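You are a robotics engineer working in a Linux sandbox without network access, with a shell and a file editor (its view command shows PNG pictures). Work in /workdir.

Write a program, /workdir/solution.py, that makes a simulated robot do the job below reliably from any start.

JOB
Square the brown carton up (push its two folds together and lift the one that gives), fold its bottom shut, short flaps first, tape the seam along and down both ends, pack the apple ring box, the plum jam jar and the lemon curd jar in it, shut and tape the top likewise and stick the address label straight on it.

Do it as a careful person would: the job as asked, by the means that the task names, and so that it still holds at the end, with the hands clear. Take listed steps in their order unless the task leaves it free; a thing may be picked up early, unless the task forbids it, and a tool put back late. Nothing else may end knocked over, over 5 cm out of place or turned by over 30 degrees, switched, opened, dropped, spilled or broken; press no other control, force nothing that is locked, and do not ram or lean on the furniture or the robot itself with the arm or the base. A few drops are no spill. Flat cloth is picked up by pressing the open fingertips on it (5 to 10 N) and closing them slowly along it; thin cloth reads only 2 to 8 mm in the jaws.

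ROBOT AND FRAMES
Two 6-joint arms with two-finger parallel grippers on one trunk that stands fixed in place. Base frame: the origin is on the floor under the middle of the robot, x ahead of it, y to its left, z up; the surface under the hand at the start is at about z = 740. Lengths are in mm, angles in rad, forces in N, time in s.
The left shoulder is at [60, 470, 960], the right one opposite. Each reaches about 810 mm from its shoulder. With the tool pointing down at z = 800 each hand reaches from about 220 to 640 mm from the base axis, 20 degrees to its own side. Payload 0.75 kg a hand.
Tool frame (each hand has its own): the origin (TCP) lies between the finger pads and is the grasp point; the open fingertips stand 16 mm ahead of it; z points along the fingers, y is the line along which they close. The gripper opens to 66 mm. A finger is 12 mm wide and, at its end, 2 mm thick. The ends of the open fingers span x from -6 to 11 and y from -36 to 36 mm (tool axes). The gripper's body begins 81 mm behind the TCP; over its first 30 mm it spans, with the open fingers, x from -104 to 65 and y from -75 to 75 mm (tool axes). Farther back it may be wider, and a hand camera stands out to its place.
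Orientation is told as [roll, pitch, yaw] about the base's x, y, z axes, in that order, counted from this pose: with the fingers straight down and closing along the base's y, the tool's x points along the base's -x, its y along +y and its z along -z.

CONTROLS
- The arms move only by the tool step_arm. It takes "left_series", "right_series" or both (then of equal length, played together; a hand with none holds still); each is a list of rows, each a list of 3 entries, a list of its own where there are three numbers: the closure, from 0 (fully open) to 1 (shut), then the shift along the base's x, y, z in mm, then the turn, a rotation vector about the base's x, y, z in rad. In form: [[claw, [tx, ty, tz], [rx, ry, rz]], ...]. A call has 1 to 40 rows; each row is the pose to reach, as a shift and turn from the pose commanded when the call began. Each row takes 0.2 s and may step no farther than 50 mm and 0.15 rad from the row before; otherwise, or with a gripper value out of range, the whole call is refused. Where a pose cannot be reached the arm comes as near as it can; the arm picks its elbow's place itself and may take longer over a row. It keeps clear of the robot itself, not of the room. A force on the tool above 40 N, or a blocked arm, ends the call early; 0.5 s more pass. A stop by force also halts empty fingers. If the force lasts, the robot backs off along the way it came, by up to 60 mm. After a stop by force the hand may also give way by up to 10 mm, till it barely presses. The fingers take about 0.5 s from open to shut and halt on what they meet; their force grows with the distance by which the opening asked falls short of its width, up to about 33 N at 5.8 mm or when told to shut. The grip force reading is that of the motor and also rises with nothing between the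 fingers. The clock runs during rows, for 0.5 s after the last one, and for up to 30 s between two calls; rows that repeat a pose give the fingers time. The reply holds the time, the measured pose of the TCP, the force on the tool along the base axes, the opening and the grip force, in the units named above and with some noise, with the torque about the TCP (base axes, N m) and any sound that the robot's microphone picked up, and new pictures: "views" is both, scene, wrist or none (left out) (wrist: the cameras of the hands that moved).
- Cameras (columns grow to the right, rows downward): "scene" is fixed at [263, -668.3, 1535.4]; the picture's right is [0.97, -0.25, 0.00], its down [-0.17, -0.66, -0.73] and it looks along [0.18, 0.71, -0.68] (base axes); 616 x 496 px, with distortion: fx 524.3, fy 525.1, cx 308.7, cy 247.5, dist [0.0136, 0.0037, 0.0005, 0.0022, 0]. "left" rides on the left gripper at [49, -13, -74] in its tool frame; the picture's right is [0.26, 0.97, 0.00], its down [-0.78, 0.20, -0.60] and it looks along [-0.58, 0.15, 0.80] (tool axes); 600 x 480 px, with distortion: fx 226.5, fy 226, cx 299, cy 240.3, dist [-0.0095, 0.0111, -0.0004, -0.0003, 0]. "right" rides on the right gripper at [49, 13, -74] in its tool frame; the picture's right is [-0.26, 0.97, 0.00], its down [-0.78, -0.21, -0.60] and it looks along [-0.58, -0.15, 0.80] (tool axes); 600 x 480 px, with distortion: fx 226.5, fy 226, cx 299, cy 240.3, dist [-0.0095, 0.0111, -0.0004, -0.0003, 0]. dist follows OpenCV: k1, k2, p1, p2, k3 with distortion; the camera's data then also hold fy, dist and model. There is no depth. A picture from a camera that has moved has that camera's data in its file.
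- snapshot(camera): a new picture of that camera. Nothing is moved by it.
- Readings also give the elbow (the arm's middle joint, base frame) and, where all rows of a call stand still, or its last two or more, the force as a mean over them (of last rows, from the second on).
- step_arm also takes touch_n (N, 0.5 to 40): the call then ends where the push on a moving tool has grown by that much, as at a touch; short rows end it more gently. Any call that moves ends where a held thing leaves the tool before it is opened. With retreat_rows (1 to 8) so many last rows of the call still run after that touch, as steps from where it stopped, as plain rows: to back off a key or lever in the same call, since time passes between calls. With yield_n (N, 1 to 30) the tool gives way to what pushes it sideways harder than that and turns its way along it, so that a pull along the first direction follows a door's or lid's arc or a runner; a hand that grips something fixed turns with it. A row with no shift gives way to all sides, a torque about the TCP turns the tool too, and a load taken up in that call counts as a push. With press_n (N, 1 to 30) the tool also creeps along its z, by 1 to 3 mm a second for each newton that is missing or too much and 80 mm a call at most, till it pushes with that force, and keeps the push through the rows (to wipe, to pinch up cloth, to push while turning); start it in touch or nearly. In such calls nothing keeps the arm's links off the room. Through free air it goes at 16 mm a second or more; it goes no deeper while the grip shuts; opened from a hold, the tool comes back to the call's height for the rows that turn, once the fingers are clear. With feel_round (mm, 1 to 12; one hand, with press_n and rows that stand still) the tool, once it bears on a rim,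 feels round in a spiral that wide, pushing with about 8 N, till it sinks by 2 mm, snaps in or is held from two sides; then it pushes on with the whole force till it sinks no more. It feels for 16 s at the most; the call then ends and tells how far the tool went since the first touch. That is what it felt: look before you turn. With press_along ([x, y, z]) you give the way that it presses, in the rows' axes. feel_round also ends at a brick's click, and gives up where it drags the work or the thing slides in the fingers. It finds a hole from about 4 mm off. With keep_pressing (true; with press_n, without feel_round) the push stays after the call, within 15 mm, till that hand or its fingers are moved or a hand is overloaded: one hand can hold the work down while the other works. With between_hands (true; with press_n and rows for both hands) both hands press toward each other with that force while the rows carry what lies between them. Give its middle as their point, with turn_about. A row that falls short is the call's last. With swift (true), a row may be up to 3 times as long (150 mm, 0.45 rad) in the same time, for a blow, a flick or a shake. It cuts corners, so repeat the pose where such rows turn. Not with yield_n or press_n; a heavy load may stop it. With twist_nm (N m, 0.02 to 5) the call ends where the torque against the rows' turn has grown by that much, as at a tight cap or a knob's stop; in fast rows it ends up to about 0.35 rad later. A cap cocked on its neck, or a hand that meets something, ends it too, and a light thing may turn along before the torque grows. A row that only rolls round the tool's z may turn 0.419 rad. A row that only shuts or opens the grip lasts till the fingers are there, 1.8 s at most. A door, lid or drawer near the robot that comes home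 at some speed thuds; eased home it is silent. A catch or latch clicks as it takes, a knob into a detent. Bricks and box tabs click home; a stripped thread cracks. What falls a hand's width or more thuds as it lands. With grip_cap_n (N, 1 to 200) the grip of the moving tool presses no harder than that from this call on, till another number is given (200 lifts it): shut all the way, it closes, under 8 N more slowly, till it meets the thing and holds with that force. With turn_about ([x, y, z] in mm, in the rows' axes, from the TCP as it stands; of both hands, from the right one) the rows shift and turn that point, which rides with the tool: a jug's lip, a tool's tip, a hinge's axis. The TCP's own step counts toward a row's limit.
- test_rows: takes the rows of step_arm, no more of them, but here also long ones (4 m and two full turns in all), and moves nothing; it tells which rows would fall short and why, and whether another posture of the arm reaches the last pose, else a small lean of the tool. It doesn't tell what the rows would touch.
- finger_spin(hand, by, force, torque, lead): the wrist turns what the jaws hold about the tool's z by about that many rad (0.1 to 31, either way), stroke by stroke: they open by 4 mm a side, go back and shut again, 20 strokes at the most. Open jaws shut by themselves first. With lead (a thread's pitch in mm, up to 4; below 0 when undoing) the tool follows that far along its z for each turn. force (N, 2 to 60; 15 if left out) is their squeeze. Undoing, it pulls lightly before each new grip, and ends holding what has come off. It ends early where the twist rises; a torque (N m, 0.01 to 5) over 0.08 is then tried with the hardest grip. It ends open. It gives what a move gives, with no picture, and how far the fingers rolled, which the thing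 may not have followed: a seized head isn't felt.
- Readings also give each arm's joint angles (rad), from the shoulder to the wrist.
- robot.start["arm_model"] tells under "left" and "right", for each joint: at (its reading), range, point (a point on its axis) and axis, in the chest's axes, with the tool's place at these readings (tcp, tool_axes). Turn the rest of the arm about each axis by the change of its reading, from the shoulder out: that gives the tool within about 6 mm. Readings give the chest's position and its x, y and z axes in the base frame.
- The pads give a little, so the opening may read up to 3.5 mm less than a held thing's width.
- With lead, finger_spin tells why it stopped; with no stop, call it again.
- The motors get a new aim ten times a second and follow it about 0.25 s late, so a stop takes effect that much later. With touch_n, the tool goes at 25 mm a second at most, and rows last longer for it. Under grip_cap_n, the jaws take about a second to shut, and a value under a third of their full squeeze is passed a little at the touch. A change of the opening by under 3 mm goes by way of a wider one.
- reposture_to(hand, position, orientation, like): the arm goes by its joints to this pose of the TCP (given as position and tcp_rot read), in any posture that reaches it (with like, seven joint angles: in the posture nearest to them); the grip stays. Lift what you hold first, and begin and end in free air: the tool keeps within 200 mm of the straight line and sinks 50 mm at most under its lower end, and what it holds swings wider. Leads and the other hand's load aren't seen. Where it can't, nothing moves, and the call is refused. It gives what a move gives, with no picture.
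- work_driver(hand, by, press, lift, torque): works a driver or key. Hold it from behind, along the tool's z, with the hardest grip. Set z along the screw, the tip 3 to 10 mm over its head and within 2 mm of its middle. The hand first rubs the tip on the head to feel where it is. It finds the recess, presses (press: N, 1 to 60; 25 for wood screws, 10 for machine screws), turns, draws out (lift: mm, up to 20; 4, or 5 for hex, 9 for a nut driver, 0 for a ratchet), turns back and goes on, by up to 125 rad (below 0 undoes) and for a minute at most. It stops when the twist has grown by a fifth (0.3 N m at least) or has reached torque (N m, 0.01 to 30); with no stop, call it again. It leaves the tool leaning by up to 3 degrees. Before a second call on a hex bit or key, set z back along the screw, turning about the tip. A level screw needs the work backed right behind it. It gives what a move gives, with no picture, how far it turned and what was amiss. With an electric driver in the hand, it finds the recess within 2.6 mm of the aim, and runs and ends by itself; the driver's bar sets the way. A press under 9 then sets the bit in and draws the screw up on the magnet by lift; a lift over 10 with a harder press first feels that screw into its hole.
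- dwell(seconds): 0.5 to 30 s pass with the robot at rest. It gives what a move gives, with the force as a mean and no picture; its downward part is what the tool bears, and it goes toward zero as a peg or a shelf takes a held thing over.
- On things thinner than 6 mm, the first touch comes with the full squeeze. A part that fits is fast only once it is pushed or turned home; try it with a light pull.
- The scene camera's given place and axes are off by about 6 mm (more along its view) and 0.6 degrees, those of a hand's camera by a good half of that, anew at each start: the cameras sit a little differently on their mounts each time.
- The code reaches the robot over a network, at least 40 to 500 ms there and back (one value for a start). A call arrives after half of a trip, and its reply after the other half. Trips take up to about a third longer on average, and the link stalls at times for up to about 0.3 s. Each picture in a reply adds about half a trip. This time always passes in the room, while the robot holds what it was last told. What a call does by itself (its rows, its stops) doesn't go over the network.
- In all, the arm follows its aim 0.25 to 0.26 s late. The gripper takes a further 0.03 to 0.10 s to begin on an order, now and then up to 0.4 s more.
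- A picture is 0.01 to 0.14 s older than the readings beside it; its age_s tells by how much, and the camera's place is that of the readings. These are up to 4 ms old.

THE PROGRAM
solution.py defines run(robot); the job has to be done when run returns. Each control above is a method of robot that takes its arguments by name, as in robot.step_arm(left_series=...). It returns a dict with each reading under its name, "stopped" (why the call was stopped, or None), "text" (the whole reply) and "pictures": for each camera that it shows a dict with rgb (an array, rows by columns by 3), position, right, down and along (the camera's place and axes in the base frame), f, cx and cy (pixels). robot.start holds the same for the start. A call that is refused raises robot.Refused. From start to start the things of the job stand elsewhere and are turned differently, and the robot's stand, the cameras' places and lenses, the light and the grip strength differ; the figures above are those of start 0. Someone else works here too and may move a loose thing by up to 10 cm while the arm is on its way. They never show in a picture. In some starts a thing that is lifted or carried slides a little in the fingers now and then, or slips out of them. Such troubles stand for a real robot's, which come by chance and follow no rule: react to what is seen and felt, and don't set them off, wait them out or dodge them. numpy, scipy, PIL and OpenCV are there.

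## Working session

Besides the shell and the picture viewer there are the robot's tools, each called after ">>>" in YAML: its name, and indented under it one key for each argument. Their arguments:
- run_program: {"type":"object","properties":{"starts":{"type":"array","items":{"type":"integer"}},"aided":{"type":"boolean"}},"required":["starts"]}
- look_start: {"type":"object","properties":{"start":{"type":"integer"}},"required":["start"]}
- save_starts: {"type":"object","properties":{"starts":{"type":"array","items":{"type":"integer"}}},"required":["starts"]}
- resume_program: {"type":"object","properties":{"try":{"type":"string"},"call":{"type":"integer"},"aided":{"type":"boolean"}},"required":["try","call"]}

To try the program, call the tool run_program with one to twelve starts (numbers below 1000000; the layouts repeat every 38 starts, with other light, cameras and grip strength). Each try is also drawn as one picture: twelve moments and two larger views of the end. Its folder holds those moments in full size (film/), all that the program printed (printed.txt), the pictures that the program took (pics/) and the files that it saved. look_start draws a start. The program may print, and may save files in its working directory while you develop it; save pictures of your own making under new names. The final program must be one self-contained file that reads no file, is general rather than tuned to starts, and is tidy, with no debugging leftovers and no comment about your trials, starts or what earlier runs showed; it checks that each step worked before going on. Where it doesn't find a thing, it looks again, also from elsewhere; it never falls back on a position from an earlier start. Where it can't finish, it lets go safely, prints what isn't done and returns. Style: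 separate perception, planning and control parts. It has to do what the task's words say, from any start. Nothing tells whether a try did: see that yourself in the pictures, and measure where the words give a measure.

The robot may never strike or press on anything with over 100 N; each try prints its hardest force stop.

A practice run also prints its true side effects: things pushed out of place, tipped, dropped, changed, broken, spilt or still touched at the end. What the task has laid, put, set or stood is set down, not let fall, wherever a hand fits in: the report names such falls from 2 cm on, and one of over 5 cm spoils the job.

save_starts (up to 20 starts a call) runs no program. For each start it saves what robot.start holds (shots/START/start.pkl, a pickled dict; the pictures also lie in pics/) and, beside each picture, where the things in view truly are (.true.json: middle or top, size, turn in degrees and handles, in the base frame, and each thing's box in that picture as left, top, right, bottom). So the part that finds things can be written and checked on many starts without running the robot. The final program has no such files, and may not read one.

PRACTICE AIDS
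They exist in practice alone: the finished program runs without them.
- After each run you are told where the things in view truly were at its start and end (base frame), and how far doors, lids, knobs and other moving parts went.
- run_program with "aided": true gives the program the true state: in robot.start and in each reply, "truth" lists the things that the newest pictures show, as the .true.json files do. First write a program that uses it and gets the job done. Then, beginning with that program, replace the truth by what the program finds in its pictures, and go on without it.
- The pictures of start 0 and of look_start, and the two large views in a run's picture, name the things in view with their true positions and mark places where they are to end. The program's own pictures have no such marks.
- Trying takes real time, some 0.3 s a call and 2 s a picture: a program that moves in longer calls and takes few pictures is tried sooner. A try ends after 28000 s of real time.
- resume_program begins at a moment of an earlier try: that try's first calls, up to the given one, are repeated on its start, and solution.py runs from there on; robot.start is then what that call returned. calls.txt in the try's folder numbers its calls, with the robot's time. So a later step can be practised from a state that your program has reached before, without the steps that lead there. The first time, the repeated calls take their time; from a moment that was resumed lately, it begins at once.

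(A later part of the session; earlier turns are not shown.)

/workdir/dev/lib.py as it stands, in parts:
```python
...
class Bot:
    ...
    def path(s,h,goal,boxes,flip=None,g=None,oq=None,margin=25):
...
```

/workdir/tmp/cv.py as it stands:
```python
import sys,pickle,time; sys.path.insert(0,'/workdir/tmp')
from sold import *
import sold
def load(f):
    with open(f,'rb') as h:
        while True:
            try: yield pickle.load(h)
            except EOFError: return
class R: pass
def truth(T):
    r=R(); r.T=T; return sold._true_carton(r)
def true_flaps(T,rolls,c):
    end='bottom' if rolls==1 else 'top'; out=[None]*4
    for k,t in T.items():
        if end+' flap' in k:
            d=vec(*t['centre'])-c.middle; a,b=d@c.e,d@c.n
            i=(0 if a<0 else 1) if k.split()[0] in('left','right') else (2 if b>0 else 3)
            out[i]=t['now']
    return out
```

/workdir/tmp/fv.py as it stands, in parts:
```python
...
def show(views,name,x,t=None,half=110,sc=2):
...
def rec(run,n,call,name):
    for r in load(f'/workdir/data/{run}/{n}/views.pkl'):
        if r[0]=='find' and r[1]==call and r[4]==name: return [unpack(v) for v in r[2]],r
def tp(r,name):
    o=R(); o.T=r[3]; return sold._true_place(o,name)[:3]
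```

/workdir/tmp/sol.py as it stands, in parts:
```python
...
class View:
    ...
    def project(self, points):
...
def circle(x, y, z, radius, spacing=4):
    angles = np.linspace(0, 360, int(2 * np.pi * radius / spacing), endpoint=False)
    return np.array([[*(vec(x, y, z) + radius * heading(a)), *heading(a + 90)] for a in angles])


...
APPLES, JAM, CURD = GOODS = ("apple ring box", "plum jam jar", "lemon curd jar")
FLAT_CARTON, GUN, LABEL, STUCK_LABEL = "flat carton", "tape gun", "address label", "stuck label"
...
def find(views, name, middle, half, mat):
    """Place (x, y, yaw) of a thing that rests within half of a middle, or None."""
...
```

```bash
cd /workdir; cat src/2_things.py
```

```text
# =============================================================================
# Perception: things
# =============================================================================

Fit = namedtuple("Fit", "x share count")    # with the share and the count of edge points found
Kind = namedtuple("Kind", "size top yaws patches lines")


def outline(*corners, spacing=6):
    return np.vstack([dotted(corners[i - 1], corners[i], spacing) for i in range(len(corners))])


def rectangle(x0, x1, y0, y1, z, spacing=6):
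    return outline((x0, y0, z), (x1, y0, z), (x1, y1, z), (x0, y1, z), spacing=spacing)


def circle(x, y, z, radius, spacing=4):
    angles = np.linspace(0, 360, int(2 * np.pi * radius / spacing), endpoint=False)
    return np.array([[*(vec(x, y, z) + radius * heading(a)), *heading(a + 90)] for a in angles])


def tints(view):
    """How well each pixel has each of the colours by which things are told apart."""
    def ramp(value, none, full):
        return np.clip((value - none) / (full - none), 0, 1)

    rgb = cv2.GaussianBlur(view.rgb, (3, 3), 0).astype(np.float32)
    light = rgb.sum(axis=2)
    r, g, b = np.moveaxis(rgb, 2, 0) / (light + 10)
    light /= np.percentile(light[::8, ::8], 85)
    glaring_yellow = ramp(rgb[..., 1], 215, 235) * ramp(g - b, 0.07, 0.12) * ramp(g - b - 3 * (r - g), 0, 0.06)
    return {"green": ramp(g - r, 0.01, 0.06) * ramp(g - b, 0, 0.03),
            "purple": ramp(np.minimum(r, b) - g, 0.02, 0.08),
            "yellow": np.maximum(ramp(g - b, 0.17, 0.24) * ramp(2 * g - b - r, 0.04, 0.1), glaring_yellow)
            * ramp(r - g, -0.03, -0.005),
            "blue": ramp(b - r, 0.04, 0.12),
            "pale": ramp(light, 0.55, 0.8) * ramp(r - b, 0.15, 0.09),
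            "dark": ramp(light, 0.6, 0.45) * ramp(r - b, 0.15, 0.09) * ramp(g - r, 0.09, 0.05)}


def jar(colour):
    return Kind((54, 54, 70), 810, [0], [(colour, 1.3, 0, 0, 34, 34), (colour, -0.8, 0, 0, 80, 80)],
                circle(0, 0, 810, 24.3, 3))


APPLES, JAM, CURD = GOODS = ("apple ring box", "plum jam jar", "lemon curd jar")
FLAT_CARTON, GUN, LABEL, STUCK_LABEL = "flat carton", "tape gun", "address label", "stuck label"
GUN_HEIGHT = 769.5
ROLLER = vec(139, -50.5, 0)    # the gun's axes: along the handle, away from the roller's side, across
KINDS = {    # patches: colour, weight, middle and size on the thing's top
    JAM: jar("purple"),
    CURD: jar("yellow"),
    APPLES: Kind((115, 50, 62), 802, range(-90, 90, 6),
                 [("pale", 0.5, 0, 0, 98, 26), ("green", -0.3, 0, 0, 98, 26),
                  ("green", 0.3, 0, 21, 112, 7), ("green", 0.3, 0, -21, 112, 7)],
                 np.vstack([rectangle(-57, 57, -24.5, 24.5, 802), rectangle(-52, 52, -15.5, 15.5, 802)])),
    LABEL: Kind((114, 76, 75), 815, range(-66, 67, 6),
                [("pale", 0.5, 0, 0, 110, 72), ("dark", 0.2, 70, 0, 18, 100),
                 ("dark", 0.15, 26, 49, 100, 14), ("dark", 0.15, 26, -49, 100, 14)],
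                rectangle(-57, 57, -38, 38, 815, 4)),
    STUCK_LABEL: Kind((114, 76, 0), 843, range(-90, 90, 6),
                      [("pale", 1.5, 0, 0, 110, 72), ("pale", -0.9, 0, 0, 134, 96)], rectangle(-57, 57, -38, 38, 843, 4)),
    GUN: Kind((307, 125, 58), 792, range(-180, 180, 6),
              [("blue", 0.5, 34, 10, 50, 50), ("blue", 0.5, -90, -16, 116, 16)],
              np.vstack([circle(34, 10, 793.7, 53.6), circle(34, 10, 793.7, 36.2), circle(139, -50.5, 794.8, 12),
                         rectangle(-154.4, -26, -26.4, -5.6, 783.1, 4)])),
    FLAT_CARTON: Kind((370, 256, 13), 752, range(-138, -41, 3), [],
                      np.vstack([dotted((x0, y0 * side, z), (x1, y1 * side, z)) for side in (1, -1)
                                 for x0, y0, x1, y1, z in (
                                     (-187, 0, -187, 44, 751), (187, 0, 187, 48, 754),
                                     (-183, 50, -183, 124, 751), (183, 52, 183, 128, 755),
                                     (-183, 124, -28, 124, 753), (-22, 128, 183, 128, 755),
                                     (-27.5, 50, -27.5, 124, 754), (-22.5, 52, -22.5, 128, 755))])),
}


def from_above(views, z, middle, half, grain):
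    """The tints on a level square, as a mean over the views, and the points that they belong to."""
    steps = np.arange(-half, half + 1, grain)
    points = level(middle, z) + steps[:, None, None] * X + steps[None, :, None] * Y
    sums, weights = {}, 0
    for view in views:
        uv = np.float32(view.project(points))
        weight = view.sees(points) * (view.K[0, 0] / np.linalg.norm(points - view.p, axis=2)
                                      * np.clip(unit_rows(view.p - points)[..., 2], 0, 1) ** 2)
        weights = weights + weight
        for name, image in tints(view).items():
            sums[name] = sums.get(name, 0) + weight * cv2.remap(image, uv, None, cv2.INTER_LINEAR)
    return {name: total / (weights + 0.01) for name, total in sums.items()}, weights > 0, points


def best_match(layers, patches, yaws, points):
    """Place (x, y, yaw) and score of the best match of coloured patches to a view from above."""
    grain = points[1, 0, 0] - points[0, 0, 0]
    reach = max(np.hypot(abs(x) + length / 2, abs(y) + width / 2) for _, _, x, y, length, width in patches)
    steps = np.arange(-int(reach / grain), int(reach / grain) + 1) * grain
    best = (None, -1)
    for yaw in yaws:
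        u, v = (steps[:, None] * d[0] + steps[None, :] * d[1] for d in (heading(yaw), heading(yaw + 90)))
        score = 0
        for colour, weight, x, y, length, width in patches:
            kernel = (np.clip((length / 2 - abs(u - x)) / grain + 0.5, 0, 1)
                      * np.clip((width / 2 - abs(v - y)) / grain + 0.5, 0, 1))
            score = score + cv2.filter2D(layers[colour], -1, kernel * weight / kernel.sum(),
                                         borderType=cv2.BORDER_CONSTANT)
        at = np.unravel_index(score.argmax(), score.shape)
        best = max(best, (np.r_[points[at][:2], yaw], score[at]), key=lambda option: option[1])
    return best


def shades(rgb):
    """Colours on a scale on which a change of hue counts more than one of light."""
    logs = np.log(np.float32(rgb) + 12)
    light = logs.mean(axis=-1, keepdims=True)
    return 2 * logs - 1.3 * light


def slide(views, lines, panels, x, span, yaw_span):
    """The place (x, y, yaw) near x at which a model's edges lie best on the pictures' edges."""
    steps = np.linspace(-span, span, 21)
    turns = np.linspace(-yaw_span, yaw_span, 11) if yaw_span else [0]
    shifts = (steps[:, None, None] * X + steps[None, :, None] * Y).reshape(-1, 1, 3)
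    pivot, scores = level(x, 0), np.zeros((len(turns), len(shifts)))
    for view in views:
        shown = lines[view.sees(lines[:, :3], panels)]
        if len(shown) < 5:
            continue
        shown = shown[::1 + len(shown) // 200]
        along = view.project(shown[:, :3] + shown[:, 3:]) - view.project(shown[:, :3])
        slant = np.round(np.arctan2(along[:, 1], along[:, 0]) / np.radians(30)).astype(int) % 6
        image = cv2.GaussianBlur(shades(view.rgb), (0, 0), 1)
        dv, du = np.gradient(image, axis=(0, 1))
        blur = max(1, span / 14 * view.K[0, 0] / np.median(np.linalg.norm(shown[:, :3] - view.p, axis=1)))
        maps = []
        for a in range(0, 180, 30):
            edge = (np.linalg.norm(dv * cos(a) - du * sin(a), axis=2)
                    - np.linalg.norm(du * cos(a) + dv * sin(a), axis=2))
            edge = np.sqrt(np.clip(edge / 0.08, 0, 1))
            maps.append(np.pad(cv2.GaussianBlur(edge, (0, 0), blur)[1:-1, 1:-1], 1))
        for score, yaw in zip(scores, turns):
            uv = view.project(pivot + (shown[:, :3] - pivot) @ turn(Z, yaw).T + shifts)
            uv = np.clip(np.round(uv), 0, np.array(view.rgb.shape[1::-1]) - 1).astype(int)
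            score += np.array(maps)[slant, uv[..., 1], uv[..., 0]].sum(axis=1)
    i, j = np.unravel_index(scores.argmax(), scores.shape)
    return x + np.r_[shifts[j, 0, :2], turns[i], np.zeros(len(x) - 3)] if scores.any() else x


def edge_marks(view, lines, panels, reach):
    """Which of a model's edge points are in view and show as edges, with their pixels and normals."""
    offsets = np.arange(-reach - 1.5, reach + 1.6, 0.5)
    uv, across, colours, seen = view.profiles(lines[:, :3], lines[:, 3:], offsets)
    seen &= view.sees(lines[:, :3], panels)
    colours, offsets = shades(colours), offsets[2:-2]
    step = np.linalg.norm(colours[:, 4:] - colours[:, :-4], axis=2)
    shift, height = peaks(step * (1 - 0.3 * (offsets / offsets[-1]) ** 2), offsets)
    found = seen & (height > 0.06)
    return seen, found, (uv + shift[:, None] * across)[found], across[found]


def fit(views, model, start, doubt, reaches=(4, 2.5, 1.5)):
    """Fit a model, which gives edges and hiding panels for its parameters, to the pictures."""
    def misses(x):
        points = model(x)[0][:, :3]
        return np.concatenate([((view.project(points[found]) - uv) * across).sum(axis=1) / noise
                               for view, noise, (_, found, uv, across) in zip(views, noises, marks)])

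    x = start = np.asarray(start, float)
    noises = [0.5 + 0.5 * view.K[0, 0] / norm(model(x)[0][:, :3].mean(axis=0) - view.p) for view in views]
    for reach in reaches:
        marks = [edge_marks(view, *model(x), reach * noise) for view, noise in zip(views, noises)]
        x = start + doubt * least_squares(lambda d: np.r_[softened(misses(start + d * doubt) * 5 / reach), d],
                                          (x - start) / doubt, max_nfev=6).x
    count = int((np.abs(misses(x)) < 1).sum())
    return Fit(x, count / max(1, sum(seen.sum() for seen, *_ in marks)), count)


def find(views, name, middle, half, mat):
    """Place (x, y, yaw) of a thing that rests within half of a middle, or None."""
    def model(x):
        return placed(kind.lines, level(x, 0), turn(Z, x[2])), ()

    kind = KINDS[name]
    layers, seen, points = from_above(views, kind.top, middle, half + max(kind.size) / 2, 3 + half // 150)
    patches = kind.patches
    if name == FLAT_CARTON:
        on_mat = (np.abs(points - mat)[..., :2] < MAT_HALF - 8).all(axis=2)
        layers["cover"] = seen * (on_mat * (1 - layers["green"]) - layers["green"])
        patches = [("cover", 1, 0, 0, 370, 254)]
    x, score = best_match(layers, patches, kind.yaws, points)
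    if score < 0.45:
        return None
    x = slide(views, *model(x), x, 12, 5 * (len(kind.yaws) > 1))
    found = fit(views, model, x, vec(10, 10, 5))
    return found.x if found.share > 0.4 and found.count > 20 else None


NEAR_FLAP, FAR_FLAP, LEFT_FLAP, RIGHT_FLAP = range(4)
OPEN, SHUT = (0,) * 4, (90,) * 4


class Carton(namedtuple("Carton", "x y yaw skew rolls bottom top")):
    """The opened carton after some quarter rolls: 0 lying, 1 bottom up, 2 lying, 3 upright.

    For each end it holds the angles by which the four flaps are folded in (None: not known).
    """

    LONG, SHORT, FLAP = 107.0, 81.5, 80.0    # from the middle to the walls; a flap's length

    @property
    def e(self):
        return heading(self.yaw)

    @property
    def n(self):
        return heading(self.yaw + 90)

    @property
    def middle(self):
        return vec(self.x, self.y, (850, 870.5, 850, 792)[self.rolls])

    @property
    def rim(self):
        """The middle between the creases of the upper long flaps."""
        return self.middle + Z * 48

    @property
    def upper(self):
        return self.bottom if self.rolls == 1 else self.top

    def is_under(self, point):
        return abs((point - self.middle) @ self.e) < self.LONG and abs((point - self.middle) @ self.n) < self.SHORT

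    def with_flaps(self, angles):
        """The carton with some of its upper flaps at other angles."""
        upper = tuple(angles.get(flap, angle) for flap, angle in enumerate(self.upper))
        return self._replace(**{"bottom" if self.rolls == 1 else "top": upper})

    @property
    def solid(self):
        lines = self.with_flaps({flap: 0 for flap in range(4) if self.upper[flap] is None}).model()[0]
        local = (lines[:, :3] - self.middle) @ turn(Z, self.yaw)
        low, high = local.min(axis=0), local.max(axis=0)
        return box(self.middle + turn(Z, self.yaw) @ (low + high) / 2, high - low + 4, self.yaw)

    def sides(self):
        """For each wall: the ways along it and outward, its half length, its distance, its creases' height."""
        R = turn(Z, self.yaw) @ turn(Y, 90 * (self.rolls - 1))
        long, short = (X, heading(90 + self.skew)) if self.rolls % 2 else (heading(self.skew), Y)
        long, short = R @ long * (-1 if self.rolls == 3 else 1), R @ short
        return ([(short, long * side, self.SHORT, self.LONG, R[:, 2] * 44) for side in (-1, 1)]
                + [(long, short * side, self.LONG, self.SHORT, R[:, 2] * 48) for side in (1, -1)])

    def flap(self, which, end, angle):
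        """Free edges and panel of a flap at the bottom (1) or top (-1) end."""
        along, out, half, away, crease = self.sides()[which]
        up, edge = unit(crease) * end, along * (half - 4.3)
        hinge = self.middle + out * away + crease * end
        way, face = up * cos(angle) - out * sin(angle), out * cos(angle) + up * sin(angle)
        lines = [dotted(*(hinge + face * 1.5 + edge * k + way * reach for reach in (3, self.FLAP))) for k in (1, -1)]
        lines.append(dotted(*(hinge + face * 0.5 + edge * k + way * self.FLAP for k in (1, -1))))
        return np.vstack(lines), [hinge - edge, edge * 2, way * self.FLAP]

    def model(self):
        """Edges, and panels that hide edges."""
        lines, panels, sides = [], [], self.sides()
        for which, (along, out, half, away, crease) in enumerate(sides):
            up, face = unit(crease), self.middle + out * away
            corner = face + out * 1.5 + along * (half + 1) * np.sign(np.cross(along, out) @ up)
            lines.append(dotted(corner - up * 44, corner + up * 44))
            panels.append([face - along * half - crease, along * half * 2, crease * 2])
            for end, flaps in (1, self.bottom), (-1, self.top):
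                if flaps == SHUT:
                    lines.append(dotted(*(face + out * 0.8 + along * (half - 4.3) * k + (crease + up * 2.3) * end
                                          for k in (1, -1))))
                    panels.append([face + crease * end - along * half, along * half * 2, -out * away])
                elif flaps[which] is not None:
                    edges, panel = self.flap(which, end, flaps[which])
                    lines.append(edges)
                    panels.append(panel)
        return np.vstack(lines), np.array(panels)


def find_carton(views, carton, span):
    """The carton near where it is thought to be, and how well it fits the pictures."""
    def model(x):
        return Carton(*x, *carton[4:]).model()

    def from_skew(skew):
        x = np.r_[carton[:3], skew]
        for reach in (span, span / 4) if span > 40 else (span,):
            x = slide(views, *model(x), x, reach, 3 + reach / 4)
        return fit(views, model, x, vec(10, 10, 5, 6), (5, 4, 2.5, 1.5))

    found = from_skew(carton.skew)
    if carton.rolls == 0 and found.share < 0.55:
        found = max([found] + [from_skew(skew) for skew in (3, 13, 20)], key=lambda option: option.share)
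    return Carton(*found.x, *carton[4:]), found


def seam_is_taped(views, carton):
    """False if a stretch of the upper seam is seen to be no more orange than the card beside it."""
    def orange(view, points):
        rgb = np.stack([sample(view.rgb[..., k].astype(float), view.project(points)) for k in range(3)])
        return (rgb[0] - rgb[2]) / (rgb.sum(axis=0) + 10)

    stretches = carton.rim + Z * 2 + np.arange(-90, 91, 15)[:, None, None] * carton.e
    on, beside = (stretches + np.array(aside)[:, None] * carton.n for aside in ((-12, -6, 6, 12), (-50, -42, 42, 50)))
    excess = np.full(len(stretches), -np.inf)
    for view in views:
        seen = view.sees(on).all(axis=1) & view.sees(beside).any(axis=1) & (unit(view.p - carton.rim)[2] > 0.3)
        if seen.any():
            card = np.median(orange(view, beside)[view.sees(beside)])
            excess[seen] = np.maximum(excess, np.median(orange(view, on), axis=1) - card)[seen]
    return bool((excess[np.isfinite(excess)] > 0.035).all())


def gun_outline(eye):
    """The edges of the gun's tape roll and handle that show from a point behind them; gun frame."""
    def arc(z, angles):
        return np.array([[*(middle + Z * z + radius * heading(a)), *heading(a + 90)] for a in angles])

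    middle, radius = vec(34.5, 10, 0), 53.3
    toward, half = azimuth(eye - middle), np.degrees(np.arccos(min(0.9, radius / norm(FLAT * (eye - middle)))))
    flanks = [middle + radius * heading(toward + half * side) for side in (1, -1)]
    return np.vstack([arc(24.6, range(0, 360, 4)),
                      arc(-23.3, toward + np.r_[np.linspace(4, 40, 9) - half, half - np.linspace(4, 25, 6)]),
                      *[dotted(flank + Z * 18, flank - Z * 18, 2) for flank in flanks],
                      *[dotted((-35, y, 12.4), (-115, y, 12.4), 3) for y in (-5.6, -27.1)],
                      dotted((-23.7, -22, 13.6), (-23.7, -10, 13.6), 2)])


def find_gun_in_hand(view, expected):
    """Pose of the gun in the frame of the tool that took the picture, or None."""
    def pose(x):
        R = spin(np.radians(x[3:]))
        return Pose(R @ expected.p + x[:3], R @ expected.R)

    def model(x):
        gun = compose(view.tool, pose(x))
        return placed(gun_outline((view.p - gun.p) @ gun.R), *gun), ()

    def slipped():
        """The places between the fingers at which the most edges show."""
        places = [vec(x, 0, z, 0, droop, 0) for x, z, droop in
                  itertools.product(range(-30, 31, 6), range(-30, 31, 6), range(-24, 25, 8))]
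        yield from sorted(places, key=lambda x: -np.mean(sample(edges, view.project(model(x)[0][:, :3]))))[:10]

    edges = np.linalg.norm(np.gradient(cv2.GaussianBlur(shades(view.rgb), (0, 0), 1), axis=(0, 1)), axis=(0, 3))
    edges = cv2.GaussianBlur(np.minimum(edges, 0.06), (0, 0), 4)
    view.blockers, best = (), Fit(None, 0.7, 0)
    for start in itertools.chain([np.zeros(6)], slipped()):
        found = fit([view], model, start, vec(6, 1.5, 6, 3, 8, 3), (12, 8, 4, 2, 1.5))
        best = found if found.share > best.share and found.count > 70 else best
        if best.share > 0.85:
            break
    return pose(best.x) if best.count else None
```

```bash
cd /workdir; ls data/072/68; W=170 tmp/L 072_start68 '== 8' 2>&1 | grep -v '^ *go\|  [LR] ' | head -70
```

```text
film.png
log.txt
state.pkl
views.pkl
== 8 pack the goods #338 t=632 real=1607
> pack_goods #338 t=632
 > look_round #338 t=632
 find #347 tape gun [505 -556 -15] err [  3.   12.5 -15.1] true [502 -569 0 769 0]
 find #347 address label [608 65 -14] err [ 1.1  3.8 -0. ] true [607 61 -14 815 0]
 find #347 apple ring box [499 57 10] err [ 4.6  2.5 -0.8] true [494 55 11 771 0]
 find #347 plum jam jar [314 77 -0] err [2.5 1.9 0. ] true [311 75 139 775 0]
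 find #347 lemon curd jar [359 174 -0] err [-58.7  21.5   0. ] true [418 152 107 775 0]
 < look_round  [391 -146 792 0 90] bb=90 fb=90 lb=90 rb=90
 > centre_carton #347 t=647 30
 carton #350 24 [394 -144 -0 -3] moved [2 1 -0] err [ 2.6  2.1 -0.1] share 0.82 n 423 (3, S, O) bb=90 fb=90 lb=90 rb=90
 < centre_carton  [391 -146 792 0 90] bb=90 fb=90 lb=90 rb=90
 > put_in #350 t=647 plum jam jar 60
 > transfer #350 t=647 right plum jam jar 60  
 find #354 plum jam jar [313 76 0] err [1.5 1.  0. ] true [311 75 139 775 0]
 #355 reach_for:1784 l[160 148 1038] m[-1 -2 0] F[0 -2 -1] g66 r[321 83 822] m[-4 0 -3] F[0 1 1] g65
 #356 settle:1426 l[160 148 1038] m[-1 -2 0] F[-0 -3 -1] g66 r[316 85 819] m[1 -1 -0] F[0 1 2] g65
 find #358 plum jam jar [312 75 0] err [1.4 0.5 0. ] true [311 75 139 775 0]
 #359 transfer:1802 l[160 148 1038] m[-1 -2 0] F[1 -2 -1] g66 r[316 85 788] m[1 -1 0] F[0 1 1] g65
 #360 transfer:1803 l[160 148 1038] m[-1 -2 0] F[-0 -2 -1] g66 r[316 85 788] m[1 -1 1] F[-0 -3 3] g48
 #361 transfer:1808 l[160 148 1038] m[-1 -2 0] F[1 -3 0] g66 r[314 83 810] m[3 1 8] F[1 2 -5] g48
 #362 carry:1836 l[160 149 1038] m[-1 -2 0] F[-1 -1 -1] g66 r[409 -101 994] m[1 1 7] F[1 0 -5] g48
 carton #365 24 [394 -145 -0 -3] moved [1 -0 0] err [ 3.4  1.7 -0.1] share 0.70 n 214 (3, S, O) bb=90 fb=90 lb=90 rb=90
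 #366 settle:1426 l[160 149 1038] m[-1 -2 0] F[-0 -1 -0] g66 r[409 -101 1001] m[1 0 1] F[0 1 -6] g48
 #367 bring:1887 l[160 149 1038] m[-1 -2 0] F[-0 -1 1] g66 r[414 -99 866] m[5 -2 -4] F[0 2 0] g48
 #368 bring:1888 l[160 149 1038] m[-1 -2 -0] F[-0 -1 -1] g66 r[427 -99 825] m[3 -2 -4] F[-3 -3 -1] g48
 #369 set_down:1825 l[160 149 1039] m[-1 -2 -0] F[1 -2 1] g66 r[427 -101 802] m[4 -0 -2] F[1 0 0] g48
 #370 set_down:1826 l[160 149 1039] m[-1 -3 -0] F[0 -1 0] g66 r[427 -101 802] m[4 0 -2] F[1 -1 1] g66
 < transfer True [391 -146 792 0 90] bb=90 fb=90 lb=90 rb=90
 #371 put_in:1894 l[160 149 1039] m[-1 -3 -0] F[-0 -1 -0] g66 r[424 -99 834] m[3 -2 -2] F[-0 -1 -3] g66
 #372 put_in:1895 l[160 149 1039] m[-1 -3 -0] F[-0 -1 -1] g66 r[410 -99 955] m[2 -1 -4] F[1 1 -3] g66
 #373 put_in:1896 l[160 149 1039] m[-1 -3 -0] F[-0 -0 0] g66 r[410 -99 984] m[2 -2 -3] F[1 1 -3] g66
 < put_in  [391 -146 792 0 90] bb=90 fb=90 lb=90 rb=90
 > look_round #373 t=690
 find #378 tape gun [505 -556 -16] err [  3.1  13.1 -16. ] true [502 -569 0 769 0]
 find #378 address label [608 65 -14] err [ 1.1  3.9 -0.1] true [607 61 -14 815 0]
 find #378 apple ring box [498 58 10] err [ 4.1  2.8 -0.7] true [494 55 11 771 0]
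 find #378 lemon curd jar False err False true [418 152 107 775 0]
 find #378 lemon curd jar False err False true [418 152 107 775 0]
 < look_round  [391 -146 792 0 90] bb=90 fb=90 lb=90 rb=90
 > centre_carton #378 t=694 30
 carton #381 24 [394 -144 -0 -3] moved [-1 1 -0] err [ 2.7  2.3 -0.2] share 0.82 n 424 (3, S, O) bb=90 fb=90 lb=90 rb=90
 < centre_carton  [391 -146 792 0 90] bb=90 fb=90 lb=90 rb=90
 > move #381 t=694 
 > transfer #381 t=694 left lemon curd jar -40  
 find #385 lemon curd jar [419 154 -0] err [1.4 2.3 0. ] true [418 152 107 775 0]
 < transfer False [391 -146 792 0 90] bb=90 fb=90 lb=90 rb=90
 < move  [391 -146 792 0 90] bb=90 fb=90 lb=90 rb=90
 > look_round #385 t=707
 find #390 tape gun [505 -556 -16] err [  3.   13.2 -16.2] true [502 -569 0 769 0]
 find #390 address label [608 65 -14] err [1.1 3.7 0. ] true [607 61 -14 815 0]
 find #390 apple ring box [498 58 10] err [ 4.2  2.6 -0.7] true [494 55 11 771 0]
 find #390 lemon curd jar [386 166 -0] err [-31.8  14.1   0. ] true [418 152 107 775 0]
 < look_round  [391 -146 792 0 90] bb=90 fb=90 lb=90 rb=90
 > centre_carton #390 t=712 30
 carton #393 24 [394 -144 -0 -3] moved [0 -0 0] err [ 2.9  2.1 -0.2] share 0.81 n 414 (3, S, O) bb=90 fb=90 lb=90 rb=90
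 < centre_carton  [391 -146 792 0 90] bb=90 fb=90 lb=90 rb=90
 > move #393 t=712 
 > transfer #393 t=712 left lemon curd jar -40  
 find #397 lemon curd jar [420 154 -0] err [1.9 2.3 0. ] true [418 152 107 775 0]
 < transfer False [391 -146 792 0 90] bb=90 fb=90 lb=90 rb=90
 < move  [391 -146 792 0 90] bb=90 fb=90 lb=90 rb=90
 > look_round #397 t=722
 find #402 tape gun [505 -555 -17] err [  3.   13.7 -17.1] true [502 -569 0 769 0]
 find #402 address label [608 65 -14] err [ 0.9  3.7 -0. ] true [607 61 -14 815 0]
 find #402 apple ring box [498 58 10] err [ 4.4  2.5 -0.6] true [494 55 11 771 0]
 find #402 lemon curd jar [386 166 0] err [-31.7  14.    0. ] true [418 152 107 775 0]
 < look_round  [391 -146 792 0 90] bb=90 fb=90 lb=90 rb=90
 > centre_carton #402 t=728 30
 carton #405 24 [394 -144 -0 -3] moved [-0 0 -0] err [ 2.7  2.1 -0.2] share 0.80 n 412 (3, S, O) bb=90 fb=90 lb=90 rb=90
```

```bash
cd /workdir; cat tmp/fv.py; cat src/1_view.py | sed -n 1,110p; cat dev/hook.py | head -150
```

```text
from cv import *
def show(views,name,x,t=None,half=110,sc=2):
    out=[]
    for v in views:
        im=v.rgb[...,::-1].copy(); c=v.project(level(x,KINDS[name].top)[None])[0]
        k=np.eye(2,3)*sc; k[:,2]=half*sc-c*sc; im=cv2.warpAffine(im,k,(2*half*sc,2*half*sc),flags=cv2.INTER_CUBIC)
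        L=placed(KINDS[name].lines,level(x,0),turn(Z,x[2]))[::2,:3]; seen=v.sees(L)
        for u,s in zip(v.project(L),seen):
            p=u*sc+k[:,2]
            if np.abs(p).max()<9999: cv2.circle(im,(int(p[0]),int(p[1])),1,(0,0,255) if s else (255,255,0),-1)
        out.append(im)
    while len(out)<3: out.append(out[0]*0)
    return np.hstack(out[:3])
def rec(run,n,call,name):
    for r in load(f'/workdir/data/{run}/{n}/views.pkl'):
        if r[0]=='find' and r[1]==call and r[4]==name: return [unpack(v) for v in r[2]],r
def tp(r,name):
    o=R(); o.T=r[3]; return sold._true_place(o,name)[:3]


# =============================================================================
# Perception: pictures and calibration
# =============================================================================

def sample(image, uv):
    return map_coordinates(image, [uv[..., 1], uv[..., 0]], order=1, mode="nearest")


class View:
    """A picture, the camera that took it and the balls that cover the arms."""

    def __init__(self, name, picture, blockers, arm=None):
        self.name, self.rgb, self.blockers = name, np.asarray(picture["rgb"]), blockers
        self.K = np.array([[picture["f"], 0, picture["cx"]],
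                           [0, picture.get("fy", picture["f"]), picture["cy"]], [0, 0, 1]])
        self.distortion = np.array(picture.get("dist", np.zeros(5)), float)
        u, _, vt = np.linalg.svd(np.column_stack([picture[k] for k in ("right", "down", "along")]))
        self.p, self.R = self.given = Pose(np.array(picture["position"], float), u @ vt)
        if arm:
            p, R = arm.read_pose
            self.q, self.given = arm.q, Pose((self.p - p) @ R, R.T @ self.R)

    def corrected(self, errors):
        """Place the camera, given the errors of its mount and, before them, of its arm."""
        p, R = self.given.p + errors[-6:-3], spin(errors[-3:]) @ self.given.R
        if self.name in HANDS:
            self.tool = Chain(self.name, errors[:6], errors[6:9]).pose(self.q)
            p, R = self.tool.p + self.tool.R @ p, self.tool.R @ R
        self.p, self.R = p, R
        return self

    def project(self, points):
        local = (points - self.p) @ self.R
        depth = np.maximum(local[..., 2], 1e-3)
        x, y = local[..., 0] / depth, local[..., 1] / depth
        r2 = np.minimum(x * x + y * y, 4)
        k1, k2, p1, p2, k3 = self.distortion
        gain = 1 + r2 * (k1 + r2 * (k2 + r2 * k3))
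        u = x * gain + 2 * p1 * x * y + p2 * (r2 + 2 * x * x)
        v = y * gain + 2 * p2 * x * y + p1 * (r2 + 2 * y * y)
        return np.stack([self.K[0, 0] * u + self.K[0, 2], self.K[1, 1] * v + self.K[1, 2]], axis=-1)

    def rays(self, uv):
        """Directions of pixels in the camera's own axes."""
        xy = cv2.undistortPoints(np.array(uv, float).reshape(-1, 1, 2), self.K, self.distortion)[:, 0]
        return np.column_stack([xy, np.ones(len(xy))])

    def on_plane(self, rays, z):
        d = rays @ self.R.T
        return self.p + d * ((z - self.p[2]) / np.minimum(d[:, 2], -1e-3))[:, None]

    def inside(self, uv, border=2):
        return ((uv > border) & (uv < np.array(self.rgb.shape[1::-1]) - 1 - border)).all(axis=-1)

    def greenness(self):
        rgb = self.rgb.astype(np.float32)
        return (rgb[..., 1] - rgb[..., 0]) / (rgb.sum(axis=2) + 10)

    def sees(self, points, panels=()):
        """Which points are in the picture and hidden neither by an arm nor by a panel."""
        sight = points - self.p
        far = np.linalg.norm(sight, axis=-1)
        sight = sight / far[..., None]
        seen = self.inside(self.project(points)) & (far * (sight @ self.R[:, 2]) > 20)
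        for *middle, radius in self.blockers:
            to_ball = middle - self.p
            if norm(to_ball) > radius:
                along = sight @ to_ball
                seen &= (along < 0) | (along > far) | (to_ball @ to_ball - along ** 2 > radius ** 2)
        for corner, side, other in panels:
            normal = np.cross(side, other)
            along = (corner - self.p) @ normal / (sight @ normal + 1e-9)
            at = (self.p - corner + sight * along[..., None]) @ np.linalg.pinv([side, other])
            seen &= (along < 0) | (along > far - 7) | (np.abs(at - 0.5) > 0.49).any(axis=-1)
        return seen

    def profiles(self, points, tangents, offsets):
        """Pixels of points on edges, the edges' normals and the colours along these."""
        uv = self.project(points)
        along = self.project(points + tangents) - uv
        along /= np.linalg.norm(along, axis=1, keepdims=True) + 1e-9
        across = along[:, ::-1] * (1, -1)
        outward = self.project(points + np.cross(tangents, Z)) - uv
        across[(outward * across).sum(axis=1) < 0] *= -1
        grid = uv[:, None] + offsets[:, None] * across[:, None]
        image = self.rgb.astype(np.float32)
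        colours = sum(cv2.remap(image, np.float32(grid + k * along[:, None]), None, cv2.INTER_LINEAR)
                      for k in (-1.5, 0, 1.5)) / 3
        seen = self.inside(grid).all(axis=1) & ((points - self.p) @ self.R[:, 2] > 25)
        return uv, across, colours, seen


def dotted(a, b, spacing=8):
    """Points along a line, each with the line's direction."""
    a, b = np.asarray(a, float), np.asarray(b, float)
    count = max(2, int(norm(b - a) / spacing + 0.01))
    points = a + (np.arange(count)[:, None] + 0.5) / count * (b - a)
    return np.hstack([points, np.tile(unit(b - a), (count, 1))])


def placed(lines, p, R):
    return np.hstack([p + lines[:, :3] @ R.T, lines[:, 3:] @ R.T])


def peaks(scores, offsets):
    """Place and height of each row's highest score; no height where that is at an end."""
    best = scores.argmax(axis=1)
    i, row = np.clip(best, 1, scores.shape[1] - 2), np.arange(len(scores))


# ---------------------------------------------------------------- dev harness
import pickle,time,os,glob,copyreg
np.set_printoptions(precision=1,suppress=True,linewidth=200)
_LOG=[None]
def log(*a):
    if _LOG[0] is None: _LOG[0]=open('log.txt','w')
    print(*a,file=_LOG[0],flush=True)
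class Spy:
    def __init__(s,r):
        s.rips=0; s.r=r; s.start=r.start; s.Refused=r.Refused; s.n=0; s.T={}; s.seen=set(); s.o=r.start; s.see(r.start)
    def see(s,o):
        if o.get('truth'): s.seen=set()
        for t in o.get('truth') or []: k=t['name'].replace('brown carton ',''); s.T[k]=t; s.seen.add(k)
        x=[l for l in o.get('text','').split('\n') if l and not l.startswith(('left_','right_','left joints','right joints','time','chest','pictures','truth','taken','stopped: None'))]
        if x==['heard: rip']: s.rips=getattr(s,'rips',0)+1; x=[]
        if x and s.n: log('   txt #%d'%s.n,' | '.join(x)[:200])
        s.o={**s.o,**o}
    def __getattr__(s,k):
        if k.startswith('__'): raise AttributeError(k)
        f=getattr(s.r,k)
        def call(**a):
            try: o=f(**a)
            except s.Refused as e: log('   REFUSED',k,str(e)[:100]); raise
            s.n+=1; s.see(o); return o
        return call
def _pack(v):
    d=dict(v.__dict__); d['rgb']=cv2.imencode('.jpg',v.rgb[...,::-1],[1,98,cv2.IMWRITE_JPEG_SAMPLING_FACTOR,cv2.IMWRITE_JPEG_SAMPLING_FACTOR_444])[1]
    return {k:(tuple(x) if isinstance(x,Pose) else x) for k,x in d.items() if k!='cache'}
def unpack(d):
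    v=View.__new__(View); v.__dict__.update(d); v.rgb=cv2.imdecode(d['rgb'],1)[...,::-1].copy(); v.given=Pose(*d['given']); v.cache={}
    if 'tool' in d: v.tool=Pose(*d['tool'])
    return v
import io,traceback,sys
SPIED=['seam_is_taped']; TRACE=(); STOP=99; SKIP=(); VERBOSE=True; PATCH=[]
class _P(pickle.Pickler):
    def persistent_id(s,o):
        if isinstance(o,Spy): return 'robot'
        if isinstance(o,type) and globals().get(o.__name__) is o: return 'c'+o.__name__
def _dumps(o): f=io.BytesIO(); _P(f).dump(o); return f.getvalue()
def _loads(b,r):
    class U(pickle.Unpickler):
        def persistent_load(s,k): return r if k=='robot' else globals()[k[1:]]
    return U(io.BytesIO(b)).load()
def _i(v): return '['+' '.join('%.0f'%x for x in v)+']'
def _flaps(T): return ' '.join('%s=%.0f'%(k[0]+k.split()[1][0],t['now']) for k,t in sorted(T.items(),key=lambda kt:kt[0].split()[::-1]) if 'now' in t and (abs(t['now'])>1.5 and 'flap' in k or k=='left wall'))
def _true_carton(r):
    T=r.T
    if 'brown carton' not in T or 'back wall' not in T: return None
    a,b=vec(*T['brown carton']['centre']),vec(*T['back wall']['centre']); m=(a+b)/2
    ax=vec(*T.get('front top flap',T['back wall'])['axis']); ax=ax if abs(ax[2])<.7 else vec(*T['left wall']['axis'])
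    return vec(*m,wrapped(azimuth(ax),180),T['brown carton']['tilt'])
def _true_place(r,name):
    T=r.T
    if name==FLAT_CARTON:
        c=T.get('brown carton'); return c and vec(*(vec(*c['centre'])+heading(c['yaw'])*80)[:2],c['yaw'],c['centre'][2],c['tilt'])
    name=LABEL if name==STUCK_LABEL else name; t=T.get('blue tape gun' if name==GUN else name); return t and vec(*t['centre'][:2],t['yaw']+90*(name==LABEL),t['centre'][2],t['tilt'])
def _gun_err(v,ih,T):
    t=T.get('blue tape gun'); g=compose(v.tool,ih)
    if not t: return ''
    c=(vec(*t['centre'])-g.p)@g.R; h=(vec(*t['handles'][0])-g.p)@g.R
    return 'centre %s roller w %.1f'%(_i(c),c[2]+(c[2]-h[2])*139/94)
def _conv(c): return Carton(*c[:5],*[{'open':OPEN,'shut':SHUT,None:(None,None,None,None)}.get(x,x) for x in c[5:]])
def _old(job):
    job.body.__dict__.setdefault('sounds',[]); job.__dict__.setdefault('taken',None); job.__dict__.setdefault('gun_home',None)
    if job.scene and job.scene.carton: job.scene.carton=_conv(job.scene.carton)
def run(robot):
    r=Spy(robot); job=Job(r); first=0; states={}; kept=[]; t0=time.time()
    def key(o): return (o['time'],*o['left_position'],*o['right_position'])
    if robot.start['time']>0:
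        best=(25,)
        for f in sorted(glob.glob('/workdir/runs/*/state.pkl'))[::-1][:60]:
            for k,x in pickle.load(open(f,'rb')).items():
                e=np.abs(vec(*k[1:])-key(robot.start)[1:]).max()+abs(k[0]-robot.start['time'])/(1+.01*k[0])
                if e<best[0]: best=(e,f,x)
        first,r.n,T,job=_loads(best[2],r); r.T={**T,**r.T}; job.body.take(robot.start); _old(job); log('restored',best[:2],first)
    depth=[0]
    def hands(): return ' '.join('%s%s m%s F%s g%.0f'%(a.hand[0],_i(a.tip),_i(a.miss()),_i(a.force),a.gap) for a in job.body.arms.values())
    def wrap(name):
        f=getattr(Job,name)
        def g(s,*a,**k):
            log('%s> %s #%d t=%.0f'%(' '*depth[0],name,r.n,r.o['time']),*[x if isinstance(x,(str,int,float)) else x.hand if isinstance(x,Arm) else _i(x) if isinstance(x,np.ndarray) else '' for x in a]); depth[0]+=1
            try: out=f(s,*a,**k)
            finally: depth[0]-=1
            tc=_true_carton(r); log('%s< %s'%(' '*depth[0],name),out if out is not None else '',tc is not None and _i(tc),_flaps(r.T)); return out
        setattr(Job,name,g)
    for n,f in list(vars(Job).items()):
        if callable(f) and n not in('__init__','steps','travel','space','spaces','pictures','rest','tour','clamp','trim_together','set_flaps','hold_gun','label_way','look_again','look_at_carton','look_at_gun','search','carry','leave_walls','reach_for_walls','roller_at','roll_to','find_near','find_anywhere','shows_elsewhere','reach_for','reach_for_gun','gun_is_seated','set_down') and not n.startswith('_'): wrap(n)
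    def keep(tag,views,*more):
        kept.append((tag,r.n,[_pack(v) for v in views],{k:dict(t,seen=k in r.seen) for k,t in r.T.items()},*more))
        with open('views.pkl','ab') as f: pickle.dump(kept.pop(),f)
    G=globals(); _find,_fc,_fh,_go,_cal=find,find_carton,find_gun_in_hand,Body.go,calibrate
    def find_(views,name,*a,**k):
        x=_find(views,name,*a,**k); t=_true_place(r,name)
        log('     find #%d'%r.n,name,x is not None and _i(x),'err',x is not None and t is not None and np.r_[x[:2]-t[:2],wrapped(x[2]-t[2],180)*(len(KINDS[name].yaws)>1)],'true',t is not None and _i(t))
        if len(views)<5 or name==GUN: keep('find',views,name,a,k)
        return x
    def fc(views,c,span):
        x,f=_fc(views,c,span); t=_true_carton(r)
        log('     carton #%d'%r.n,span,_i(x[:4]),'moved',_i(np.subtract(x[:3],c[:3])),'err',t is not None and np.subtract(x[:3],t[[0,1,3]]),'share %.2f n %d'%f[1:],c[4:],_flaps(r.T))
        keep('carton',views,tuple(c),span); return x,f
    def fh(view,exp):
        x=_fh(view,exp); log('     in hand #%d'%r.n,x and (x.p-exp.p,np.degrees(spin_of(x.R@exp.R.T))),x and _gun_err(view,x,r.T)); keep('hand',[view],tuple(exp)); return x
    def go(s,poses,*a,**k):
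        try: _go(s,poses,*a,**k)
        finally:
            fr=[f for f in traceback.extract_stack()[:-1] if f.name not in('go','shift','grip','g','clamp')][-1]
            if VERBOSE and 'roll_along' not in [f.name for f in traceback.extract_stack()]: log('       #%d %s:%d'%(r.n,fr.name[:10],fr.lineno),hands())
            elif VERBOSE:
                c=job.scene.carton; g=compose(job.right.pose,job.in_hand); p=g.p+g.R@ROLLER-c.rim; F=job.right.force
                log('       ~%d'%r.n,_i([p@c.e,p@c.n,p[2]-2]),'F',_i([F@c.e,F@c.n,F[2]]),'ax %.0f %.0f'%(np.degrees(g.R[:,2]@c.e),np.degrees(g.R[2,2])),'rips',r.rips)
            if any(t in f.name for t in TRACE for f in traceback.extract_stack()):
                r.snapshot(camera='scene'); x=''
                if job.in_hand is not None:
                    v=s.snapshot(RIGHT); ih=_fh(v,job.in_hand); c=job.scene.carton; T=r.T['blue tape gun']; rel=lambda p:_i([(p-c.rim)@c.e,(p-c.rim)@c.n,p[2]-c.rim[2]-2])
                    s_=turn(c.n,11.2)@unit(vec(*T['centre'])-T['handles'][0]); tr=vec(*T['centre'])+139*s_-50.5*np.cross(-c.n,s_)
                    g=ih and compose(job.right.pose,ih); x='roller true %s seen %s slant %.0f/%.0f'%(rel(tr),g and rel(g.p+g.R@ROLLER),-np.degrees(np.arcsin(s_@c.e)),-np.degrees(np.arcsin(g.R[:,0]@c.e)) if g else 99)
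                tc=_true_carton(r); log('            T',tc is not None and _i(tc),_flaps(r.T),x)
    def cal(views,m):
        o=_cal(views,m); log('     cal',o[1],o[2]); return o
    def spy(name):
        f=G[name]
        def g(views,*a):
            x=f(views,*a); log('     %s #%d'%(name,r.n),x); keep(name,views,*[tuple(v) if isinstance(v,tuple) else v for v in a]); return x
        G[name]=g
    for name in SPIED: spy(name)
    G.update(find=find_,find_carton=fc,find_gun_in_hand=fh,calibrate=cal); Body.go=go
    for p in PATCH: p(job,r)
    steps=job.steps()
    for i,(what,step) in list(enumerate(steps))[first:]:
        reply=job.body.reply; job.body.reply=None; states[key(r.o)]=_dumps((i,r.n,r.T,job)); job.body.reply=reply; pickle.dump(states,open('state.pkl','wb'))
        if i>STOP: return print('stop at',i,'#%d'%r.n)
        log('== %d %s #%d t=%.0f real=%.0f'%(i,what,r.n,r.o['time'],time.time()-t0))
        if i in SKIP: continue
        try: step()
        except (Trouble,robot.Refused) as e:
            w='/'.join('%s:%d'%(f.name,f.lineno) for f in traceback.extract_tb(e.__traceback__) if f.name not in('g','run'))
            log('FAIL',e,w); print('FAIL',i,'#%d'%r.n,str(e)[:100],w); job.pictures(job.left,job.right); return
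        except Exception: log(traceback.format_exc()); print(traceback.format_exc()[-600:]); return
    log('== done #%d t=%.0f real=%.0f'%(r.n,r.o['time'],time.time()-t0)); print('done')
```

```bash
cd /workdir/tmp; cat > a1.py <<'E'
from fv import *
vs,r=rec('072',68,390,CURD)
t=tp(r,CURD); print(t,r[5:], [v.name for v in vs])
x=find(vs,CURD,*r[5]); print(x)
a=show(vs,CURD,x,half=55,sc=4); b=show(vs,CURD,t*(1,1,0),half=55,sc=4)
vs,r=rec('072',68,390,GUN)
t=tp(r,GUN); x=find(vs,GUN,*r[5]); print(x,t)
c=show(vs,GUN,x,half=110,sc=2)
cv2.imwrite('o.png',np.vstack([a,b,c]))
E
python3 a1.py
```

```text
[418. 152. 107.] ((array([419.4, 154.3,   0. ]), 25, array([ 444.3, -244.5,    0. ])), {}) ['scene', 'left', 'right']
[386.3 166.1   0. ]
[ 504.9 -555.6  -16.5] [ 502. -569.    0.]
```

View /workdir/tmp/o.png

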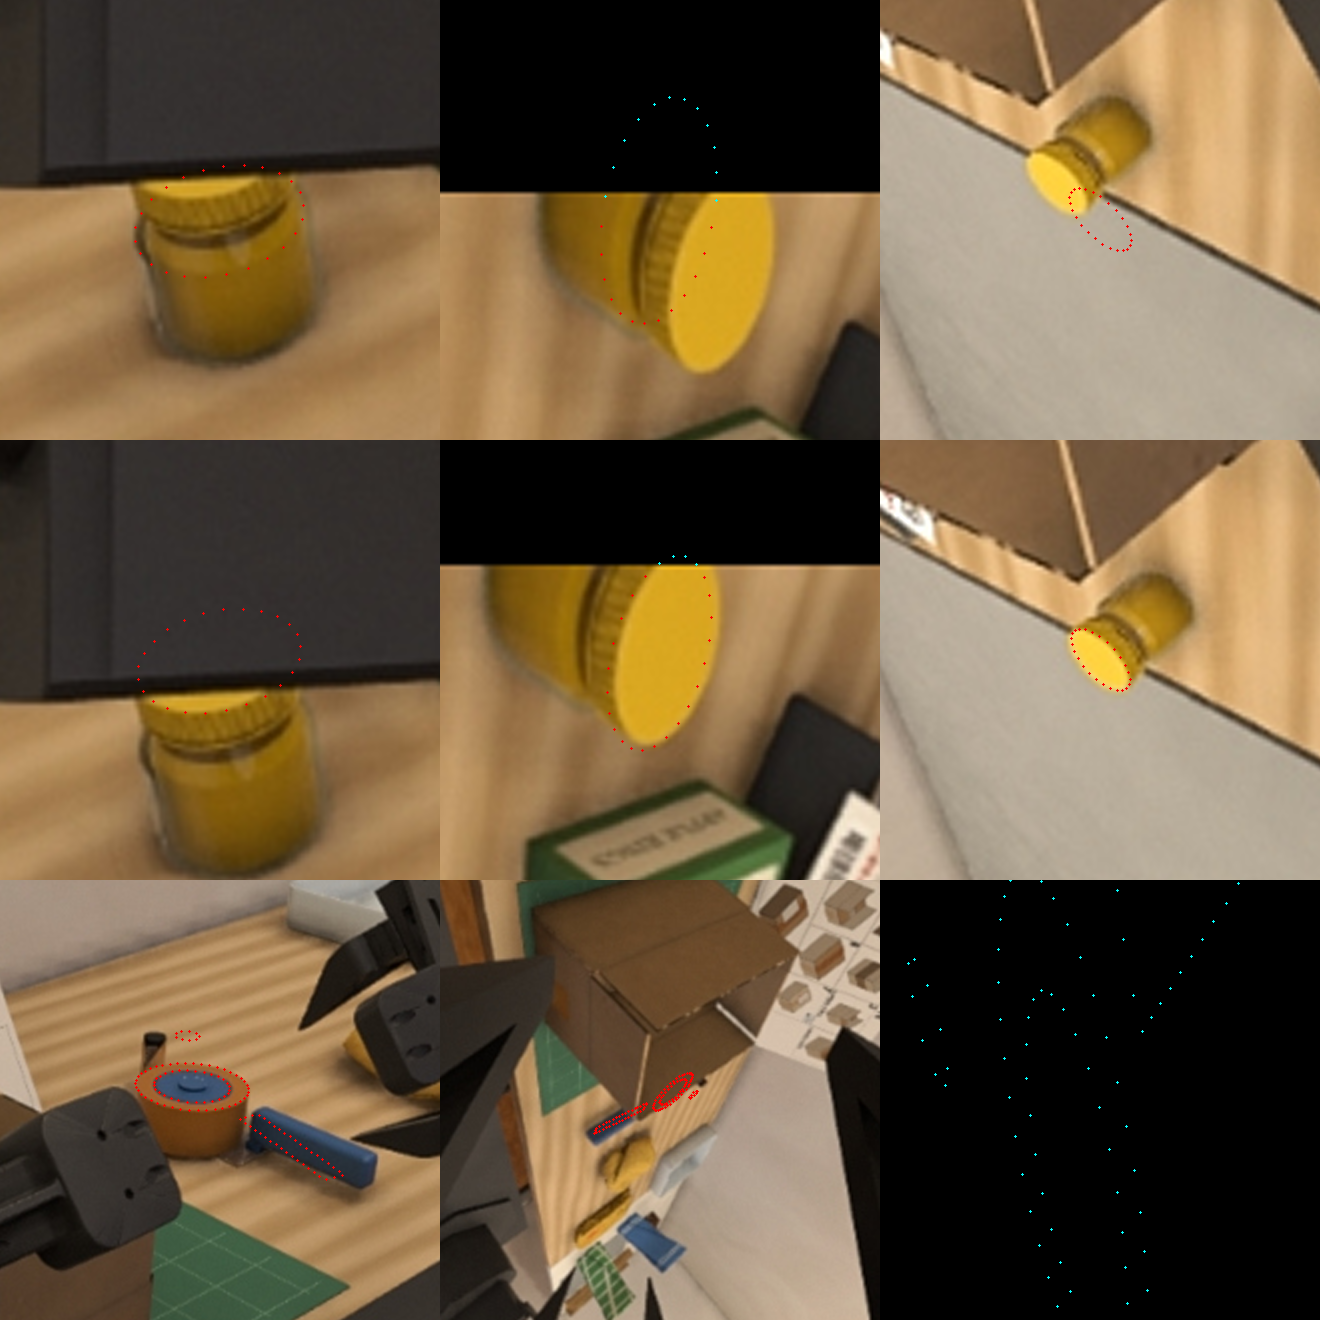

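```bash
cd /workdir/tmp; cat > a2.py <<'E'
from fv import *
vs,r=rec('072',68,390,CURD)
v=vs[0]; im=cv2.resize(v.rgb[...,::-1],None,fx=1.6,fy=1.6)
for *m,rad in v.blockers:
    m=np.array(m); u=v.project(m[None])[0]*1.6; d=(m-v.p)@v.R[:,2]
    if d>0: cv2.circle(im,(int(u[0]),int(u[1])),int(1.6*rad*v.K[0,0]/d),(0,255,0),1)
cv2.imwrite('o.png',im)
E
python3 a2.py; cat cv.py | head -30; du -sh ../data/*; python3 - <<'E'
import sys; sys.path.insert(0,'/workdir/tmp')
from cv import *
import glob,collections
c=collections.Counter()
for f in glob.glob('/workdir/data/0[67]*/*/views.pkl'):
    for r in load(f):
        if r[0]=='find': c[r[4]]+=1
print(c)
E
```

```text
import sys,pickle,time; sys.path.insert(0,'/workdir/tmp')
from sold import *
import sold
def load(f):
    with open(f,'rb') as h:
        while True:
            try: yield pickle.load(h)
            except EOFError: return
class R: pass
def truth(T):
    r=R(); r.T=T; return sold._true_carton(r)
def true_flaps(T,rolls,c):
    end='bottom' if rolls==1 else 'top'; out=[None]*4
    for k,t in T.items():
        if end+' flap' in k:
            d=vec(*t['centre'])-c.middle; a,b=d@c.e,d@c.n
            i=(0 if a<0 else 1) if k.split()[0] in('left','right') else (2 if b>0 else 3)
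            out[i]=t['now']
    return out
26M	../data/062
1.3M	../data/063
1.3M	../data/064
2.8M	../data/066
18M	../data/067
164M	../data/068
302M	../data/072
22M	../data/c
19M	../data/cal0
18M	../data/cal1
1.4M	../data/gun
4.6M	../data/inhand.pkl
6.3M	../data/lab
164K	../data/layouts.pkl
2.4M	../data/r059
5.7M	../data/r060
27M	../data/r50
Counter({'tape gun': 169, 'lemon curd jar': 123, 'flat carton': 114, 'apple ring box': 104, 'address label': 92, 'plum jam jar': 92, 'stuck label': 1})
```

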